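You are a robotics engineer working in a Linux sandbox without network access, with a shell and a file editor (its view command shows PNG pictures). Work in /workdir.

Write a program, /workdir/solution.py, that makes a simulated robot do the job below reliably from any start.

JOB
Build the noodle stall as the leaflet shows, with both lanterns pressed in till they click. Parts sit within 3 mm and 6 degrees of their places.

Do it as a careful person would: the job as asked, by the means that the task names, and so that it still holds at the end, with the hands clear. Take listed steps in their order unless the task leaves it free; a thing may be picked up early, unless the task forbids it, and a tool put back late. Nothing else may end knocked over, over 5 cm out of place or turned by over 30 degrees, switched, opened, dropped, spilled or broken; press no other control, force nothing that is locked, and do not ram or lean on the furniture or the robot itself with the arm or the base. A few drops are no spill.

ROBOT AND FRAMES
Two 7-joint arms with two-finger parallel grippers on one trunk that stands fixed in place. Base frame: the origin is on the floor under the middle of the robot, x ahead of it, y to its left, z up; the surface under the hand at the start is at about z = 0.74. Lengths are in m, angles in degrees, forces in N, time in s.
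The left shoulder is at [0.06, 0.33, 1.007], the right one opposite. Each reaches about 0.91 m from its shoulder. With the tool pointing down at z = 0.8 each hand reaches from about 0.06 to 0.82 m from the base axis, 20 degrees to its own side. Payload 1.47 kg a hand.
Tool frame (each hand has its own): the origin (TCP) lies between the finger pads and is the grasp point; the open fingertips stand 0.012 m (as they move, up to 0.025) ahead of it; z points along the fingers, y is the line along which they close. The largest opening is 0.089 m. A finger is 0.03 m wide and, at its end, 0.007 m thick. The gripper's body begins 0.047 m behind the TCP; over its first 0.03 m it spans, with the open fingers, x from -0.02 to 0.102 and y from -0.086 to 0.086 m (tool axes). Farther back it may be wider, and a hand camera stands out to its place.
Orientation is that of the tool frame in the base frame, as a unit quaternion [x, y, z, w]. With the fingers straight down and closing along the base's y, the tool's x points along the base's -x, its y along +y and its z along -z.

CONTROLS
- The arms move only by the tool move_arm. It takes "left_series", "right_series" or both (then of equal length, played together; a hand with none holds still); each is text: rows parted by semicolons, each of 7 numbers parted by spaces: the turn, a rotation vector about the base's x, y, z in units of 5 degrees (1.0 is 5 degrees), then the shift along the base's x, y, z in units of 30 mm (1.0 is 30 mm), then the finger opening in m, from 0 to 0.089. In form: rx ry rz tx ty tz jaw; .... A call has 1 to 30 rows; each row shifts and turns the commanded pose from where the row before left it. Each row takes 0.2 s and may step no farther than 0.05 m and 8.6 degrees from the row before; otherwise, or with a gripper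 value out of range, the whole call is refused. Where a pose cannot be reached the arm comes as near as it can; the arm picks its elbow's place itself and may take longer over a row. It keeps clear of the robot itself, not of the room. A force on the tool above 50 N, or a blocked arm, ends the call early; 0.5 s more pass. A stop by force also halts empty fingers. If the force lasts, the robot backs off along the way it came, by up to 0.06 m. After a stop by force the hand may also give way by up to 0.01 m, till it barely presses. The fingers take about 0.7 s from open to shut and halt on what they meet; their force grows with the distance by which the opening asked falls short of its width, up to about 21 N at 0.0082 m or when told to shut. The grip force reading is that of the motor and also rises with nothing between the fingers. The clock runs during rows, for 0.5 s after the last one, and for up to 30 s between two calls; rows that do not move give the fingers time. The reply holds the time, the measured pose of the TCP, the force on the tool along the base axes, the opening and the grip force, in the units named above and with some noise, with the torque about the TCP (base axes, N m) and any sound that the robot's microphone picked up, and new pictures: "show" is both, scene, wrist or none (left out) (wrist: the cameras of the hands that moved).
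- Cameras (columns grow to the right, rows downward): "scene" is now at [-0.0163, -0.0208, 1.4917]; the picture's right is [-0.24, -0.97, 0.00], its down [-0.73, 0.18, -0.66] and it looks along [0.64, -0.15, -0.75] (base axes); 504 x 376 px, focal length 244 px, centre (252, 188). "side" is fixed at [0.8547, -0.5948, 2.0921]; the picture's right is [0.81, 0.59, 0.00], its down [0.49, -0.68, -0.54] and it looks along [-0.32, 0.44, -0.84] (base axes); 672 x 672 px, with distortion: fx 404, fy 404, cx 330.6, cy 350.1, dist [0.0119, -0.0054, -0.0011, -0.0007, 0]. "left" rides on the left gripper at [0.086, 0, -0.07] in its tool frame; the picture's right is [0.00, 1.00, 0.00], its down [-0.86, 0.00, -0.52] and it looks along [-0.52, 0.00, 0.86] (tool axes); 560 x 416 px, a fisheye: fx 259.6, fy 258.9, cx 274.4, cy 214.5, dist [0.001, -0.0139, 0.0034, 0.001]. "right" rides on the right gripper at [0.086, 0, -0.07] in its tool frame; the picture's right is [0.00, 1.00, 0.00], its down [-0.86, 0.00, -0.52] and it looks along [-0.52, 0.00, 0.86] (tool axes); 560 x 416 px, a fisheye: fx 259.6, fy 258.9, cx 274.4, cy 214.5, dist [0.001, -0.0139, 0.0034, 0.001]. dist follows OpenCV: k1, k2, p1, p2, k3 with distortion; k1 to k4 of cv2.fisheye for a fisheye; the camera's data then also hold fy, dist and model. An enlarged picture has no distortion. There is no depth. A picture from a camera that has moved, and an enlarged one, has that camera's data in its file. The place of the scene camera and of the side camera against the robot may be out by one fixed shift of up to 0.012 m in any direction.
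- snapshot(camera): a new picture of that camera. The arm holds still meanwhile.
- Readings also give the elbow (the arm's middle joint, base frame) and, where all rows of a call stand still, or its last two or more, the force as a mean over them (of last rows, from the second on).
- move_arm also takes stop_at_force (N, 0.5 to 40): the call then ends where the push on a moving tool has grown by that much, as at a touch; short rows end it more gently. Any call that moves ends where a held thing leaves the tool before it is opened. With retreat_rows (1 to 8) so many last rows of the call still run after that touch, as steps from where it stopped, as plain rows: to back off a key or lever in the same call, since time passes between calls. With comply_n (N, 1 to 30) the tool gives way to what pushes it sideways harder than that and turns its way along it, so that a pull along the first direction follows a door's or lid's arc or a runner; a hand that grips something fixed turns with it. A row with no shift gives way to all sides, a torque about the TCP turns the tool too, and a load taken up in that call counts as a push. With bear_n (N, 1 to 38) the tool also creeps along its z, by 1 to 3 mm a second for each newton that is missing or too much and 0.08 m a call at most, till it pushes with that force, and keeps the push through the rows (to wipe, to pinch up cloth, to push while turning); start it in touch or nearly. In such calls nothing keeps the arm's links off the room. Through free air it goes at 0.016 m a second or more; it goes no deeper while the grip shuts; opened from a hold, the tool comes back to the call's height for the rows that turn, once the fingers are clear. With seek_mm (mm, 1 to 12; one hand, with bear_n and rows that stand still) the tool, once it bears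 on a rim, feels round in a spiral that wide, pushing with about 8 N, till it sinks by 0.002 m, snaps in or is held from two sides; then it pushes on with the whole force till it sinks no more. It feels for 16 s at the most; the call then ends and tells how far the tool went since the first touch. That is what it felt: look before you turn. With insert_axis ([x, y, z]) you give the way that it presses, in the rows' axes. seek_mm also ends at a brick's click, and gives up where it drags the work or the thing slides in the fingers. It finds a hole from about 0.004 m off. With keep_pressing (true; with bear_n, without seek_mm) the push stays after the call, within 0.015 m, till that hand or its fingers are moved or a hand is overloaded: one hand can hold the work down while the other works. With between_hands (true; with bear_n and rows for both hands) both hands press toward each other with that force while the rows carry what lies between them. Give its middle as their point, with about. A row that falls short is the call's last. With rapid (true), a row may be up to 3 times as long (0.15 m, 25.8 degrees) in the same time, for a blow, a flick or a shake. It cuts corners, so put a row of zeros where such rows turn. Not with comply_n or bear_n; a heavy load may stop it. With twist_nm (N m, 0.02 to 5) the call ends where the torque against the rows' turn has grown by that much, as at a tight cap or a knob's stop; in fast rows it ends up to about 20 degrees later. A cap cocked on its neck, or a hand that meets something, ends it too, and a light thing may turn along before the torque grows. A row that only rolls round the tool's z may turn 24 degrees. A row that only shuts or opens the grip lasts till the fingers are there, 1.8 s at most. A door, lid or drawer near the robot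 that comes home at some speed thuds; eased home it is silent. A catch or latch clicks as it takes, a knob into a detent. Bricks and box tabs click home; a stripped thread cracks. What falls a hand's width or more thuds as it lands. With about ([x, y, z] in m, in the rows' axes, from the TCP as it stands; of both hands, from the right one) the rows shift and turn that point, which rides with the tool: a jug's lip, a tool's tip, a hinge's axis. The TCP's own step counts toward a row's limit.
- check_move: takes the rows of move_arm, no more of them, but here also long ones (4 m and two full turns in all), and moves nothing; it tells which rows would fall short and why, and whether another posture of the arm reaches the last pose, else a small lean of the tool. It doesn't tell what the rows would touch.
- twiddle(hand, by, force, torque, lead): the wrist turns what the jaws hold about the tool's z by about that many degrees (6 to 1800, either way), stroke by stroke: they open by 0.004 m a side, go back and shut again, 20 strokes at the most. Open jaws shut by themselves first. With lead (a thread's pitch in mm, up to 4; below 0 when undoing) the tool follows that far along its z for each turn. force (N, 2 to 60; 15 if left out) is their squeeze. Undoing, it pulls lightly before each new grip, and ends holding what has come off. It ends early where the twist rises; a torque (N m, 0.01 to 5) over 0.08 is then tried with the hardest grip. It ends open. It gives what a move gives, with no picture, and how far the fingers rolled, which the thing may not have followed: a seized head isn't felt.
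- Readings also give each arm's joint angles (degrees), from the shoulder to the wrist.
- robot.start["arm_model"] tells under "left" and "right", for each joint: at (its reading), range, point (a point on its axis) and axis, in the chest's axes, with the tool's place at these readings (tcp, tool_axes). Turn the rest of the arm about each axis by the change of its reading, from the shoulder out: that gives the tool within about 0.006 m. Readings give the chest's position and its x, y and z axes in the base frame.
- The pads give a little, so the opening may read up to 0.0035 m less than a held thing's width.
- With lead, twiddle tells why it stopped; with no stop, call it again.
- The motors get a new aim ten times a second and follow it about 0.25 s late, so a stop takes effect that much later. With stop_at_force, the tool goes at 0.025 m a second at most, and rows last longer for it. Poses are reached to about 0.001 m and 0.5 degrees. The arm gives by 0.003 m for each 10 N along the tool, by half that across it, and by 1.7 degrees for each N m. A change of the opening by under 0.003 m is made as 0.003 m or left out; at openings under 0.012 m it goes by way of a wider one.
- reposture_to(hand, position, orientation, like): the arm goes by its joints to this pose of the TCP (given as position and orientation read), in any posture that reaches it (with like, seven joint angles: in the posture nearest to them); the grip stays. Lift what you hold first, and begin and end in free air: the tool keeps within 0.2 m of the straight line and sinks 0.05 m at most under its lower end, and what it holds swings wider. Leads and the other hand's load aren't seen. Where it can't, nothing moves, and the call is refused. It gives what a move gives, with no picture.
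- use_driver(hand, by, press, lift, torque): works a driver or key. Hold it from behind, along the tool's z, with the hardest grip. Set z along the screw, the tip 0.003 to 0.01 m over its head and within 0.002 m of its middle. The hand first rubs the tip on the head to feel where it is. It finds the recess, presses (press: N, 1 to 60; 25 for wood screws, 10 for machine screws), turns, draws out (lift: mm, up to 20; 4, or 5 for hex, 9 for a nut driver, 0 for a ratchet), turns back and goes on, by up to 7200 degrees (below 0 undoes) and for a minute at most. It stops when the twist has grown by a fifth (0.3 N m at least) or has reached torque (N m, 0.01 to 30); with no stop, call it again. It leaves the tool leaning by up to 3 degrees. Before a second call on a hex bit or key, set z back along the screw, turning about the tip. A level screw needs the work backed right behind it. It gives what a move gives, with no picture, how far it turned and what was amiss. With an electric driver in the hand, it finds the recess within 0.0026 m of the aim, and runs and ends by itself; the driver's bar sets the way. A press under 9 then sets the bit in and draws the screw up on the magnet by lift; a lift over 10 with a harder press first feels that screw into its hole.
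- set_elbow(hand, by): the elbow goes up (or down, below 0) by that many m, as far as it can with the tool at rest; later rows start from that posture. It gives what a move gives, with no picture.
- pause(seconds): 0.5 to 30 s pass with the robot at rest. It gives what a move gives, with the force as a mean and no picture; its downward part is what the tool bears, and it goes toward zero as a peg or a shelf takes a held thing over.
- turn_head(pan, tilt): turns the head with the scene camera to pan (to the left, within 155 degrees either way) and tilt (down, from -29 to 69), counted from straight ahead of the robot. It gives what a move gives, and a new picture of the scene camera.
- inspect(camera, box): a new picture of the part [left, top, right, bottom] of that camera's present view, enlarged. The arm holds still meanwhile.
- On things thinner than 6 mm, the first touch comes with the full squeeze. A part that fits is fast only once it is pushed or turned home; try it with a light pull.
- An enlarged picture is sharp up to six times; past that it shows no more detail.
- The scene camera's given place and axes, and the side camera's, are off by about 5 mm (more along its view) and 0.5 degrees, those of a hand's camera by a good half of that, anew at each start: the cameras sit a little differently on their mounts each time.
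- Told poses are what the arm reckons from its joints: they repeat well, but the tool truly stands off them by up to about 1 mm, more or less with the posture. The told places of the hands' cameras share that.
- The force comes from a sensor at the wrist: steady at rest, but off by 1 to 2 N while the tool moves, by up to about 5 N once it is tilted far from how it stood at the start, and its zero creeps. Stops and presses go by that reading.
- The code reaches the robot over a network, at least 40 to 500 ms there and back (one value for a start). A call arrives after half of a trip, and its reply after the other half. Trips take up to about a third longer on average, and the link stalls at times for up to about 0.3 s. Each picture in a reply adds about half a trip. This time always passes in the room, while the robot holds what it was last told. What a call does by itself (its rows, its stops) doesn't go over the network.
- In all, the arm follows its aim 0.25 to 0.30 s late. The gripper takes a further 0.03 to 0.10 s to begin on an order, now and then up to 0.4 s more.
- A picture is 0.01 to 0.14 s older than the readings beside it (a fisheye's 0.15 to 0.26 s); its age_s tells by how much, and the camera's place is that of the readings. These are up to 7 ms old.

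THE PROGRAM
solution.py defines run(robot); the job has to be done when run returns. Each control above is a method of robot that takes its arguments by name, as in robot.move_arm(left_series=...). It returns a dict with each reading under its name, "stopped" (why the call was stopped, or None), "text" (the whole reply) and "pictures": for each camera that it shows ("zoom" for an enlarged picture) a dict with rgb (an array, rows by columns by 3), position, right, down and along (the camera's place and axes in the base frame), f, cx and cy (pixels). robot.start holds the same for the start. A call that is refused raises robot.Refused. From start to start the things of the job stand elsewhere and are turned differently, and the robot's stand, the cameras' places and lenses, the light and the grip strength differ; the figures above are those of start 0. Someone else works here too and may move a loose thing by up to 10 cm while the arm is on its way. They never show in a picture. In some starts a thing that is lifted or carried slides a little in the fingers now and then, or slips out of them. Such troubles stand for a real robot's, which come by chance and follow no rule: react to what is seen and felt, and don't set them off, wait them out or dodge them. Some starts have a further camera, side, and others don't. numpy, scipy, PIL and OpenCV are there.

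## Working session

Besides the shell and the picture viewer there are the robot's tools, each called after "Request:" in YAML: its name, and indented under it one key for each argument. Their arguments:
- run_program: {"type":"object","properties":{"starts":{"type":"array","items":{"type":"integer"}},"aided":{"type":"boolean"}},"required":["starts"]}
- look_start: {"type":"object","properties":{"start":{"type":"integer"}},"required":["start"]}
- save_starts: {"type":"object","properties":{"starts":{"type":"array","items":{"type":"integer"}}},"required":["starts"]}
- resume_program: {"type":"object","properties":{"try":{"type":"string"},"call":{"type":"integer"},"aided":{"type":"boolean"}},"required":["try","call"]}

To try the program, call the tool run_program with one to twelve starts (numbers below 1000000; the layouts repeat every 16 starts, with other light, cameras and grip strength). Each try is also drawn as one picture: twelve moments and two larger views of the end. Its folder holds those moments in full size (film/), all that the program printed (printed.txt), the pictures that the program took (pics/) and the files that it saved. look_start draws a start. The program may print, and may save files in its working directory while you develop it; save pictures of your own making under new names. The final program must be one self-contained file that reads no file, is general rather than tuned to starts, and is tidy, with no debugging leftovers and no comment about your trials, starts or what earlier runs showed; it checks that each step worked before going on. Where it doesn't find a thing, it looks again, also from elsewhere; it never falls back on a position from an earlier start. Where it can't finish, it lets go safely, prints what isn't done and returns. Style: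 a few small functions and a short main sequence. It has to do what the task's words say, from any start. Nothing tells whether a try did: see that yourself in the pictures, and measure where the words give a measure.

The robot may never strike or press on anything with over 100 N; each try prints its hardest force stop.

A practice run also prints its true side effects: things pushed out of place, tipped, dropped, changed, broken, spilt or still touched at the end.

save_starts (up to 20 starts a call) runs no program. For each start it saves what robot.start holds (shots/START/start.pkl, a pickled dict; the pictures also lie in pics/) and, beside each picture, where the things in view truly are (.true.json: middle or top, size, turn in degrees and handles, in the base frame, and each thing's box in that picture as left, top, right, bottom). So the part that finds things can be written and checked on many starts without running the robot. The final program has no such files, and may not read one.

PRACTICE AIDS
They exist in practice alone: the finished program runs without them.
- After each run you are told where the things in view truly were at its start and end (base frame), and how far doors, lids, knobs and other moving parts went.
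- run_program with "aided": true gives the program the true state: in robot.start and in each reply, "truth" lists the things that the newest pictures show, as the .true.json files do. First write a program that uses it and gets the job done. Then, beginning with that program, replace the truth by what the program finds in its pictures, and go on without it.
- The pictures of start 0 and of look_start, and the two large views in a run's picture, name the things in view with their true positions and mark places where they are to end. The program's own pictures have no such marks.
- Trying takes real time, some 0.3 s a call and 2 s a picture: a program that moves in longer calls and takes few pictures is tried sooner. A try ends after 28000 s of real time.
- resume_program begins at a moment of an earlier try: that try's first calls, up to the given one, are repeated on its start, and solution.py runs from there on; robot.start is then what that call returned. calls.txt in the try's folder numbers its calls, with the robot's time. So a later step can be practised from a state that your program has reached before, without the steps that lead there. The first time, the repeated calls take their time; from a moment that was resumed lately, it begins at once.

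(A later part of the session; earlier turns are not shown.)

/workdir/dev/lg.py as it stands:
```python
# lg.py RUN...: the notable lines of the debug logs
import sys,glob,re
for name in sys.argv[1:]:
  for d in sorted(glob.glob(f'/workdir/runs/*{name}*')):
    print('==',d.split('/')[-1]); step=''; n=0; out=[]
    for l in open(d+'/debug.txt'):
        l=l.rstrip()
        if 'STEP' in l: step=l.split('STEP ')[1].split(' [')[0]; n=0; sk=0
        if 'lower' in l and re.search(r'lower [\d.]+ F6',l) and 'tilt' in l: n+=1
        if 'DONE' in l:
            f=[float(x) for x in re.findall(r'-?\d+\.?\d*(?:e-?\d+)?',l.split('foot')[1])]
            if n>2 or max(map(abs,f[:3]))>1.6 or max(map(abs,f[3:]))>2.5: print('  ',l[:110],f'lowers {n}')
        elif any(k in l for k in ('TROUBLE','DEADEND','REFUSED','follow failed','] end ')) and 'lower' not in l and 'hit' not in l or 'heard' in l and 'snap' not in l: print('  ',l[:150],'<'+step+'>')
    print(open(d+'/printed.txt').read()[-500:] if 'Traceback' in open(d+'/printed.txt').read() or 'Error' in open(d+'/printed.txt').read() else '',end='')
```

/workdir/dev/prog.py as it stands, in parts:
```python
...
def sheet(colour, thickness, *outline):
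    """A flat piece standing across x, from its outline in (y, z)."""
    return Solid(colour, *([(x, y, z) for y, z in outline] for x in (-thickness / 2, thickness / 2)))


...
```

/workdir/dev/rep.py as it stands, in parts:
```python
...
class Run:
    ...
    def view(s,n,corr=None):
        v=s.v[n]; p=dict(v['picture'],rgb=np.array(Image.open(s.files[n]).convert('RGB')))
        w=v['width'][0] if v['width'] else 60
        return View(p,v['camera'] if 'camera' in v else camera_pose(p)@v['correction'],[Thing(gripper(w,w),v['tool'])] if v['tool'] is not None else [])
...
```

```bash
cd /workdir/dev; python3 lg.py 026; cat > end.py <<'E'
# end.py RUN...: the last close views of each run
from rep import *
ims=[]
for d in [d for a in sys.argv[1:] for d in sorted(glob.glob(f'/workdir/runs/*{a}*'))]:
    name=d.split('/')[-1]; r=Run(name); f=[f for f in r.log['fits'] if f['kind']=='sign']
    ns=f[-1]['views'] if f else sorted(r.v)[-3:]
    for n in ns[-2:]:
        im=(255*(r.view(n).rgb/255)**0.7).astype(np.uint8); cv2.putText(im,name,(4,14),0,.5,(255,0,255)); ims.append(im)
sheet(ims,4,sc=0.7)
E
python3 end.py 026
```

```text
== 026_start24
   [397|252]   DONE menu wall foot [ 2.05 -0.33  0.66] rot [-0.24 -0.38  0.2 ] lowers 1
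   [819|571]   DONE lantern foot [ 2.47 -0.64 -1.29] rot [-0.5  -2.29  0.06] lowers 1
   [886|605]   DONE lantern foot [ 1.32 -0.07 -3.71] rot [-0.2  -2.12  0.04] lowers 1
   [975|654]   DONE gable beam foot [-0.53  0.27  0.79] rot [-0.24  0.11 -0.05] lowers 3
   [1160|797] end 1591s real <sign>
== 026_start25
   [136|57]   REFUSED reposture_to it found no way there; nothing moved <>
   [485|277]   DONE menu wall foot [-0.29 -0.08  0.57] rot [-0.15  1.54  0.32] lowers 3
   [710|424]   DONE post foot [ 0.15  2.33 -0.24] rot [ 0.9   0.06 -0.03] lowers 2
   [1000|608]   DONE lantern foot [ 3.42 -2.16 -3.34] rot [-1.04 -1.79  0.07] lowers 1
   [1084|671]   TROUBLE there is no free way for the left arm <lantern>
   [1102|707]   TROUBLE there is no free way for the left arm <lantern>
   [1434|920]   DONE sign foot [1.05 3.78 1.08] rot [ 2.52 -0.23 -0.2 ] lowers 1
   [1450|925] end 1883s real <sign>
== 026_start26
   [416|192]   TROUBLE the stool slipped out of the fingers <stool>
   [1358|702]   DONE lantern foot [0.02 0.01 0.72] rot [-0.06 -0.07 -0.04] lowers 3
   [1665|877]   DONE roof foot [ 0.22 -0.34  0.13] rot [-0.01 -0.31 -0.43] lowers 4
   [1740|916] end 2201s real <sign>
== 026_start27
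   [1278|809] end 1699s real <sign>
```

View /workdir/v.png

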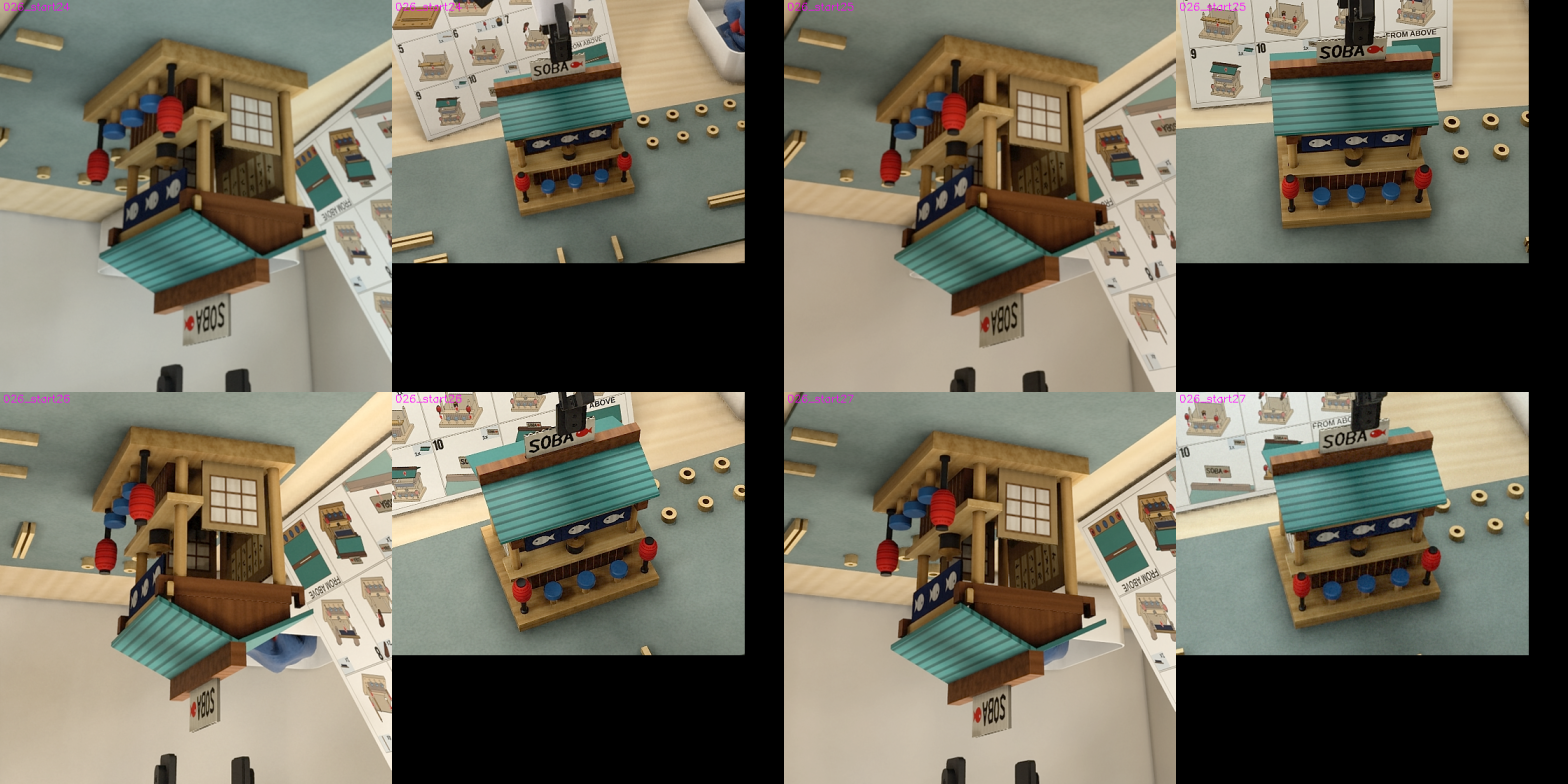

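```bash
cd /workdir; ls; wc -l src/*.py; ls runs | tail -8; ls dev
```

```text
all_scene.png
dev
pics
runs
shots
solution.py
src
start0
truth_all.txt
v.png
v1.png
  187 src/a_geometry.py
  163 src/b_kit.py
  263 src/c_vision.py
  247 src/d_arm.py
  242 src/e_plan.py
  203 src/f_bench.py
  244 src/g_job.py
 1549 total
024_start21
024_start22
025_start18
025_start21
026_start24
026_start25
026_start26
026_start27
_r.py
base5.pkl
build.py
cache
debug.py
e1.py
e2.py
e3.py
e4.py
e5.py
e6.py
ed.py
end.py
explib.py
fits.py
goon.py
lg.py
m1.py
m2.py
m3.py
m4.py
m5.py
m6.py
m7.py
m8.py
meas.py
mock.py
mont.py
o1.txt
o2.txt
p.py
par.py
prog.py
rep.py
resume.py
show.py
st.py
sv.py
t1.py
t10.py
t11.py
t12.py
t13.py
t14.py
t15.py
t16.py
t17.py
t2.py
t20.py
t21.py
t22.py
t23.py
t24.py
t25.py
t26.py
t27.py
t28.py
t29.py
t3.py
t30.py
t31.py
t32.py
t33.py
t34.py
t4.py
t5.py
t6.py
t7.py
t8.py
t9.py
x.py
x1.py
x2.py
```

```bash
cd /workdir; cat src/a_geometry.py src/b_kit.py
```

```text
"""Build the noodle stall in the leaflet's order.

Every part has a model made of convex solids. Parts are found by their colours, measured by
fitting the model's edges to the hand cameras' pictures, and put in with guarded moves.
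Lengths are in mm, angles in degrees, and poses are 4 x 4 matrices.
"""
from collections import namedtuple
from contextlib import suppress
from functools import cached_property, lru_cache
from itertools import cycle, product

import cv2
import numpy as np
from numpy.linalg import inv, norm
from scipy.spatial import ConvexHull
from scipy.spatial.transform import Rotation

X, Y, Z = np.eye(3)


class Trouble(Exception):
    """A step did not work."""


class DeadEnd(Exception):
    """Trying again will not help."""


# ---------------------------------------------------------------- poses and solids

def first(entry):
    return entry[0]


def dot(a, b):
    return np.einsum("...i,...i", a, b)


def unit(v):
    return v / np.sqrt(dot(v, v) + 1e-30)[..., None]


def pose(at=(0, 0, 0), turn=(0, 0, 0)):
    """Pose from a position and a rotation vector; stacks of them give a stack of poses."""
    at, turn = np.broadcast_arrays(np.asarray(at, float), np.asarray(turn, float))
    T = np.zeros(at.shape[:-1] + (4, 4))
    turns = Rotation.from_rotvec(turn.reshape(-1, 3).copy(), degrees=True)
    T[..., :3, :3] = turns.as_matrix().reshape(at.shape + (3,))
    T[..., :3, 3], T[..., 3, 3] = at, 1
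    return T


def spins(angles):
    return pose(turn=np.multiply.outer(angles, Z))


def rotvec(T):
    return Rotation.from_matrix(T[..., :3, :3]).as_rotvec(degrees=True)


def angle(a, b):
    return np.degrees(np.arctan2(norm(np.cross(a, b), axis=-1), dot(a, b)))


def swing(a, b):
    """Rotation vector of the shortest turn from direction a to direction b."""
    return unit(np.cross(a, b) + 1e-7 * np.cross(a, X + 2 * Y)) * angle(a, b)[..., None]


def carry(T, points):
    moved = np.atleast_2d(points) @ np.swapaxes(T[..., :3, :3], -1, -2) + T[..., None, :3, 3]
    return moved[..., 0, :] if np.ndim(points) == 1 else moved


def raised(T, height):
    return pose(np.multiply.outer(height, Z)) @ T


def along_edges(edges, step):
    """Evenly spaced points on the edges, and the edges' directions there."""
    ways = edges[:, 1] - edges[:, 0]
    ends = np.cumsum(norm(ways, axis=1))
    marks = np.arange(step / 2, ends[-1] if len(ends) else 0, step)
    i = np.searchsorted(ends, marks)
    return edges[i, 1] - unit(ways[i]) * (ends[i] - marks)[:, None], unit(ways[i])


class Solid:
    """A convex solid lofted through rings. An edge is two ends and two face normals."""

    def __init__(self, colour, *rings):
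        v = np.array(rings, float)
        w = np.roll(v, -1, 1)
        sides = unit(np.cross((w - v)[:-1] + (w - v)[1:], np.diff(v + w, axis=0)))
        caps = unit(np.cross(v, w).sum(1))[:, None].repeat(v.shape[1], 1)
        faces = np.concatenate([-caps[:1], sides, caps[-1:]])
        around = np.stack([v, w, faces[:-1], faces[1:]], 2)
        lengthwise = np.stack([v[:-1], v[1:], sides, np.roll(sides, 1, 1)], 2)
        self.colour, self.corners = colour, v.reshape(-1, 3)
        self.edges = np.concatenate([around, lengthwise]).reshape(-1, 4, 3)
        self.hull = ConvexHull(self.corners)
        self.planes = np.unique(self.hull.equations.round(5), axis=0)
        self.centre = self.corners.mean(0)
        self.radius = norm(self.corners - self.centre, axis=1).max()

    def depth(self, points):
        """How far inside the solid each point lies."""
        return -(points @ self.planes[:, :3].T + self.planes[:, 3]).max(-1)

    def hides(self, points, eye):
        outside = points @ self.planes[:, :3].T + self.planes[:, 3] + 0.3
        slope = (eye - points) @ self.planes[:, :3].T
        crossing = -outside / np.where(slope == 0, 1e-9, slope)
        return np.where(slope < 0, crossing, 0).max(1) < np.where(slope >= 0, crossing, 1).min(1)

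    def mesh(self, step):
        """Points all over the surface, about this far apart."""
        points = []
        for triangle in self.corners[self.hull.simplices]:
            count = int(2 * np.ptp(triangle, axis=0).max() / step) + 1
            a, b = np.array([ab for ab in product(range(count + 1), repeat=2) if sum(ab) <= count]).T / count
            points.append(np.c_[a, b, 1 - a - b] @ triangle)
        points = np.concatenate(points)
        return points[np.unique((points / step).round(), axis=0, return_index=True)[1]]

    def skin(self, area):
        """Points strewn over the surface, one for each such area, and their normals."""
        rng = np.random.default_rng(0)
        triangles = self.corners[self.hull.simplices]
        sizes = norm(np.cross(*(triangles[:, 1:] - triangles[:, :1]).swapaxes(0, 1)), axis=1) / 2
        i = np.searchsorted(np.cumsum(sizes), np.arange(area / 2, sizes.sum(), area))
        weights = rng.dirichlet(np.ones(3), len(i))
        return (triangles[i] * weights[..., None]).sum(1), self.hull.equations[i, :3]


class Shape:
    """Solids, with the outlines of holes and prints (marks) on their faces, and the prints' colour (ink)."""

    def __init__(self, *solids, marks=(), ink=None):
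        facing = [0 * m + 0.9 * unit(np.cross(m, np.roll(m, -1, 0)).sum(0)) for m in marks]
        rims = [np.stack([m, np.roll(m, -1, 0), normal, normal], 1) for m, normal in zip(marks, facing)]
        self.solids = solids
        self.edges = np.concatenate([s.edges for s in solids] + rims)
        self.corners = np.concatenate([s.corners for s in solids])
        area = sum(s.hull.area for s in solids) / 300
        skins = [s.skin(area) for s in solids]
        self.skin, self.normals = (np.concatenate(column) for column in zip(*skins))
        self.colours = np.repeat([s.colour for s in solids], [len(p) for p, _ in skins])
        for mark in marks if ink else ():
            self.colours[((self.skin > mark.min(0) - 0.5) & (self.skin < mark.max(0) + 0.5)).all(1)] = ink

    @cached_property
    def outline(self):
        """Points on the corners, edges and faces, close enough together that no part can pass between them."""
        sharp = self.edges[dot(self.edges[:, 2], self.edges[:, 3]) < 0.85]
        points = np.concatenate([self.corners, along_edges(sharp, 5)[0], *(s.mesh(s.radius ** 0.5) for s in self.solids)])
        return points[np.max([s.depth(points) for s in self.solids], 0) < 0.5]

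    def contains(self, points):
        return any((s.depth(points) > 0).any() for s in self.solids)


def circle(radius, z, x=0, y=0):
    a = np.radians(np.arange(0, 360, 15))
    return np.c_[np.cos(a), np.sin(a), 0 * a] * radius + (x, y, z)


def oblong(dx, dy, z, x=0, y=0):
    return np.array([(-1, -1, 0), (1, -1, 0), (1, 1, 0), (-1, 1, 0)]) * (dx / 2, dy / 2, 0) + (x, y, z)


def box(colour, dx, dy, bottom, top, x=0, y=0):
    return Solid(colour, oblong(dx, dy, bottom, x, y), oblong(dx, dy, top, x, y))


def lathe(colour, *profile, x=0, y=0):
    return Solid(colour, *(circle(radius, z, x, y) for radius, z in profile))


def sheet(colour, thickness, *outline):
    """A flat piece standing across x, from its outline in (y, z)."""
    return Solid(colour, *([(x, y, z) for y, z in outline] for x in (-thickness / 2, thickness / 2)))


def beam(colour, length, *outline):
    """A piece lying along y, from its outline in (x, z)."""
    return Solid(colour, *([(x, y, z) for x, z in outline] for y in (length / 2, -length / 2)))


# ---------------------------------------------------------------- the kit

WOOD, BROWN, BLUE, RED, TEAL, BLACK, WHITE, MAT, PALE, KNOWN = range(10)
MAT_TOP, TABLE_TOP = -18, -27
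PAIR = (-1, 1)


class Kind:
    """A sort of part. It stands on its origin and is gripped across its x axis at its hub.

    colour    what it is searched by
    bites     how far the fingertips may pass the hub, best first
    shifts    how far along y from the hub it may be gripped
    asides    how far from the middle of the pads the hub may lie
    sink      how far it goes down from meeting the stall until it is seated
    turns     the turns about z that leave it the same
    downs     its directions that can point down when it lies about, the steadiest first
    tips      directions that may point down when it is let go, for it to tip over from there
    bearer    the sort of part that it rests on, if that is not the base
    holds     other places (y, z) and directions across which it can be gripped to move it aside
    """

    def __init__(self, name, shape, colour, hub=0, width=0, bites=(), shifts=(0,), asides=(0,), sink=12,
                 turns=(0, 180), downs=(-Z, X), tips=(), bearer=None, holds=()):
        self.name, self.shape, self.colour, self.hub, self.width = name, shape, colour, hub * Z, width
        self.bites, self.shifts, self.asides, self.holds = bites, shifts, asides, holds
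        self.sink, self.bearer = sink, bearer
        self.turns, self.round = spins(turns), len(turns) > 2
        self.rests = [self.stand(self.face(down)) for down in downs]
        self.stages = [(T, T) for T in self.rests[:2]] + [(self.stand(down), self.rests[0]) for down in tips]

    def face(self, down):
        """The normal of the side on which it comes to rest when that direction is turned down."""
        planes = ConvexHull(self.shape.corners).equations
        clearance = -(planes[:, :3] @ self.shape.skin.mean(0) + planes[:, 3])
        return planes[np.argmax(planes[:, :3] @ down / clearance), :3]

    def stand(self, down):
        """Its pose on a level floor at z = 0, with that direction down and the hub over the origin."""
        T = pose(turn=swing(down, -Z)) @ pose(-self.hub)
        return raised(T, -carry(T, self.shape.corners)[:, 2].min())


def card(colour, length, height, prints, ink=None):
    """A piece of card with prints, outlined as (z, y), on its front (-x); with ink, also upside down on its back."""
    y, faces = length / 2, [pose(-2 * X, -90 * Y), pose((2, 0, height), 90 * Y)][:2 if ink else 1]
    return Shape(sheet(colour, 4, (2 - y, 0), (y - 2, 0), (y, 2), (y, height), (-y, height), (-y, 2)),
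                 marks=[carry(face, outline) for outline in prints for face in faces], ink=ink)


def rails(x, y, length, gap):
    return [box(WOOD, 6, length, MAT_TOP, MAT_TOP + 12.5, x + side * (gap + 6) / 2, y) for side in PAIR]


def bushing(x, y, radius):
    return lathe(WOOD, (radius, MAT_TOP), (radius, MAT_TOP + 12), x=x, y=y)


ANY = range(0, 360, 15)
STOOL = Kind("stool", Shape(lathe(WOOD, (4, 0), (5, 1), (5, 32)),
                            lathe(BLUE, (12, 32), (12, 40.4), (10.6, 42))),
             BLUE, 36.5, 24, (8, 5, 3), asides=(0, -7, 7), turns=ANY, downs=(X, Z, -Z), tips=[X + Z / 2],
             holds=[(0, 22, X), (0, 14, X), (0, 5, X)])
LANTERN = Kind("lantern", Shape(lathe(WOOD, (2.2, 0), (3, 1), (3, 12)), lathe(BLACK, (5.5, 12), (5.5, 15.5)),
                                lathe(BLACK, (3.2, 15.5), (3.2, 45.5)), lathe(BLACK, (5.8, 77.5), (5.8, 80.5)),
                                lathe(RED, (5.8, 45.5), (9.9, 49), (11.5, 55.5), (11.5, 67.5), (9.9, 74), (5.8, 77.5))),
               RED, 61.5, 23, (10, 7, 4), asides=(0, -7, 7), turns=ANY, downs=(X,), holds=[(0, 30, X)])
POST = Kind("post", Shape(lathe(WOOD, (4.5, 0), (6, 1.5), (6, 124)), lathe(WOOD, (3.5, 124), (3.5, 134), (1.9, 136))),
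            WOOD, 110, 12, (22, 10, 4), asides=(0, -7, 7, -11, 11), turns=ANY, downs=(X,), holds=[(0, 62, X), (0, 20, X)])
BLOCK = Kind("counter block", Shape(Solid(BROWN, oblong(19, 129, 0), oblong(22, 132, 1.5), oblong(22, 132, 52))),
             BROWN, 42, 22, (12, 6), (0, -15, 15))
PLANK = Kind("counter plank", Shape(box(WOOD, 36, 188, 0, 7),
                                    marks=[circle(11.5, 7), circle(6.75, 7, y=80), circle(6.75, 7, y=-80)]),
             WOOD, 3.5, 36, (7.5, 4.5), (0, -20, 20), sink=84, downs=(-Z,), bearer=POST)
POT = Kind("pot", Shape(lathe(BLACK, (10, 0), (11, 1), (11, 22)), lathe(WOOD, (12, 22), (12, 24), (3, 27)),
                        lathe(WOOD, (3, 27), (3, 31))),
           (WOOD, BLACK), 22, 24, (10, 6, 3), asides=(0, -7, 7), sink=7, turns=ANY, bearer=PLANK)
GABLE = Kind("gable beam", Shape(sheet(BROWN, 14, (-54, 16), (54, 16), (54, 27.7), (0, 50.4), (-54, 27.7)),
                                 box(BROWN, 14, 112.4, 0, 16),
                                 *(box(BROWN, 14, 7.7, 0, 6, y=side * 60.05) for side in PAIR),
                                 *(box(BROWN, 14, 5.1, 0, 16, y=side * 66.45) for side in PAIR)),
             BROWN, 34, 14, (12, 6), (0, -12, 12), bearer=POST)
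CURTAIN = Kind("curtain", Shape(box(WOOD, 5.8, 186.5, 30, 42), box(BLACK, 2, 139, 0, 30)),
               WOOD, 36, 6, (9, 5), (0, -15, 15), sink=10, turns=(0,), downs=(X, -X), bearer=GABLE)
ROOF = Kind("roof", Shape(beam(TEAL, 200, (-72, 3.6), (-72, 0), (0, 30.2), (0, 33.8)),
                          beam(TEAL, 200, (0, 33.8), (0, 30.2), (72, 0), (72, 3.6)),
                          box(BROWN, 14, 200, 30.6, 49.3), marks=[oblong(4.5, 85.2, 49.3)]),
            TEAL, 42, 14, (8, 5, 2), (0, -20, 20), sink=18, turns=(0,), downs=(-Z,), bearer=GABLE)
MENU = Kind("menu wall", card(WOOD, 136, 108, [oblong(37.3, 12.8, 0, 78.4, 17.73 * (i - 2.5)) for i in range(6)]),
            WOOD, 98, 4, (15, 8), (0, -15, 15), turns=(0,), downs=(X, -X))
WINDOW = Kind("window wall", card(WOOD, 64, 78, [oblong(13.5, 14.8, 0, z, y) for z in (33.7, 48.7, 63.7)
                                                 for y in (-15.9, 0, 15.9)], PALE),
              WOOD, 68, 4, (15, 8), downs=(X,))
SIGN = Kind("sign", card(PALE, 84, 42, [circle(1, 0) * (6, 7.7, 0) + (24, -26.7, 0)], RED),
            (PALE, BLACK), 32, 4, (12, 6), sink=9, turns=(0,), downs=(X, -X), bearer=ROOF)

# The base and the bench round it, measured from the middle of the four post holes.
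PLATE = box(WOOD, 170, 200, MAT_TOP, 0, x=-20)
BASE = Kind("base", Shape(PLATE, marks=[
    *(circle(6.2, 0, x, y) for x in (-48, 48) for y in (-80, 80)),
    *(circle(5.2, 0, -87, y) for y in (-46, 0, 46)), *(circle(3.15, 0, -87, y) for y in (-86, 86)),
    *(oblong(65.1, 4.4, 0, 5, y) for y in (-80, 80)), oblong(4.4, 137.1, 0, 48), oblong(23.2, 133.2, 0, -48)]),
    WOOD, turns=(0,), downs=(-Z,))
BENCH = Kind("bench", Shape(
    box(MAT, 327, 836, TABLE_TOP, MAT_TOP, x=-75.5),
    *(box(WOOD, 48, 8, MAT_TOP, -8, -210, y) for y in (-40, 50)),
    *rails(-163, -270, 111, 3), *rails(-115, 300, 110, 4.5), *rails(-211, 300, 68, 4.5),
    *rails(-163, 250, 50, 4.5), *rails(-163, 350, 50, 4.5),
    *(bushing(55, y, 12) for y in (-165, -225, -285, -345)), *(bushing(-5, y, 11) for y in (-165, -225, -285)),
    bushing(-5, -345, 9), bushing(-65, -345, 9),
    box(BLUE, 280, 270, TABLE_TOP, 80, 245, -490), box(WHITE, 1200, 100, TABLE_TOP, 2000, 0, -675)), MAT)
BASE_ON_MAT = Kind("base", Shape(PLATE, *(box(MAT, 170, 40, TABLE_TOP, MAT_TOP, -20, y) for y in (-125, 125))),
                   WOOD, turns=(0,), downs=(-Z,))
LEAFLET = Kind("leaflet", Shape(beam(WHITE, 420, (0, 0), (130, 0), (125.5, 269))), WHITE, turns=(0,), downs=(-Z,))

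# What is packed: in a rack (x, y, z) or loose (None).
PACKED = [(ROOF, None), (BLOCK, None), *[(GABLE, None)] * 2, *[(LANTERN, None)] * 2, *[(STOOL, None)] * 3,
          (POT, None), (PLANK, (-210, 5, -8)), (CURTAIN, (-163, -270, MAT_TOP)), (MENU, (-115, 300, MAT_TOP)),
          (SIGN, (-211, 300, MAT_TOP)), *((WINDOW, (-163, y, MAT_TOP)) for y in (250, 350)),
          *((POST, (55, y, MAT_TOP)) for y in (-165, -225, -285, -345))]

# The leaflet's steps: what goes where on the base.
STEPS = [(BLOCK, pose((-48, 0, -12))), *((STOOL, pose((-87, y, -12))) for y in (0, 46, -46)),
         (MENU, pose((48, 0, -12))), *((WINDOW, pose((5, y, -12), 90 * Z)) for y in (-80, 80)),
         *((POST, pose((x, y, -12))) for x in (48, -48) for y in (80, -80)),
         (PLANK, pose((-48, 0, 40))),
         (POT, pose((-48, 0, 40))), *((LANTERN, pose((-87, y, -12))) for y in (86, -86)),
         *((GABLE, pose((0, y, 112), 90 * Z)) for y in (80, -80)),
         (CURTAIN, pose((-60, 0, 88))), (ROOF, pose((0, 0, 133))), (SIGN, pose((0, 0, 173.3)))]


class Thing:
    """A part, or anything else that is in the way, and where it is (None: not known)."""

    def __init__(self, kind, T=None):
        self.kind, self.shape, self.T, self.goal, self.lost = kind, kind.shape, T, None, False
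        self.origin, self.failed_takes, self.failed_puts = None, [], []

    @property
    def hub(self):
        return carry(self.T, self.kind.hub)

    @property
    def corners(self):
        return carry(self.T, self.shape.corners)

    def aligned(self, goal):
        """Of the poses that are as good as the goal, the one nearest to the present pose."""
        choices = goal @ (spins(np.arange(0, 360, 0.25)) if self.kind.round else self.kind.turns)
        return choices[np.argmin(norm(rotvec(inv(choices) @ self.T), axis=1))]

    def error(self, goal):
        """How far its middle is from that pose, and by how much it is turned from it."""
        offset = inv(self.aligned(goal)) @ self.T
        middle = (self.shape.corners.min(0) + self.shape.corners.max(0)) / 2
        return carry(offset, middle) - middle, norm(rotvec(offset))

    def sits(self, seat):
        """Whether it is down in that seat, as far as pictures can tell."""
        shift, turn = self.error(seat)
        return norm(shift[:2]) < 4 and abs(shift[2]) < 2.8 and turn < 5
```

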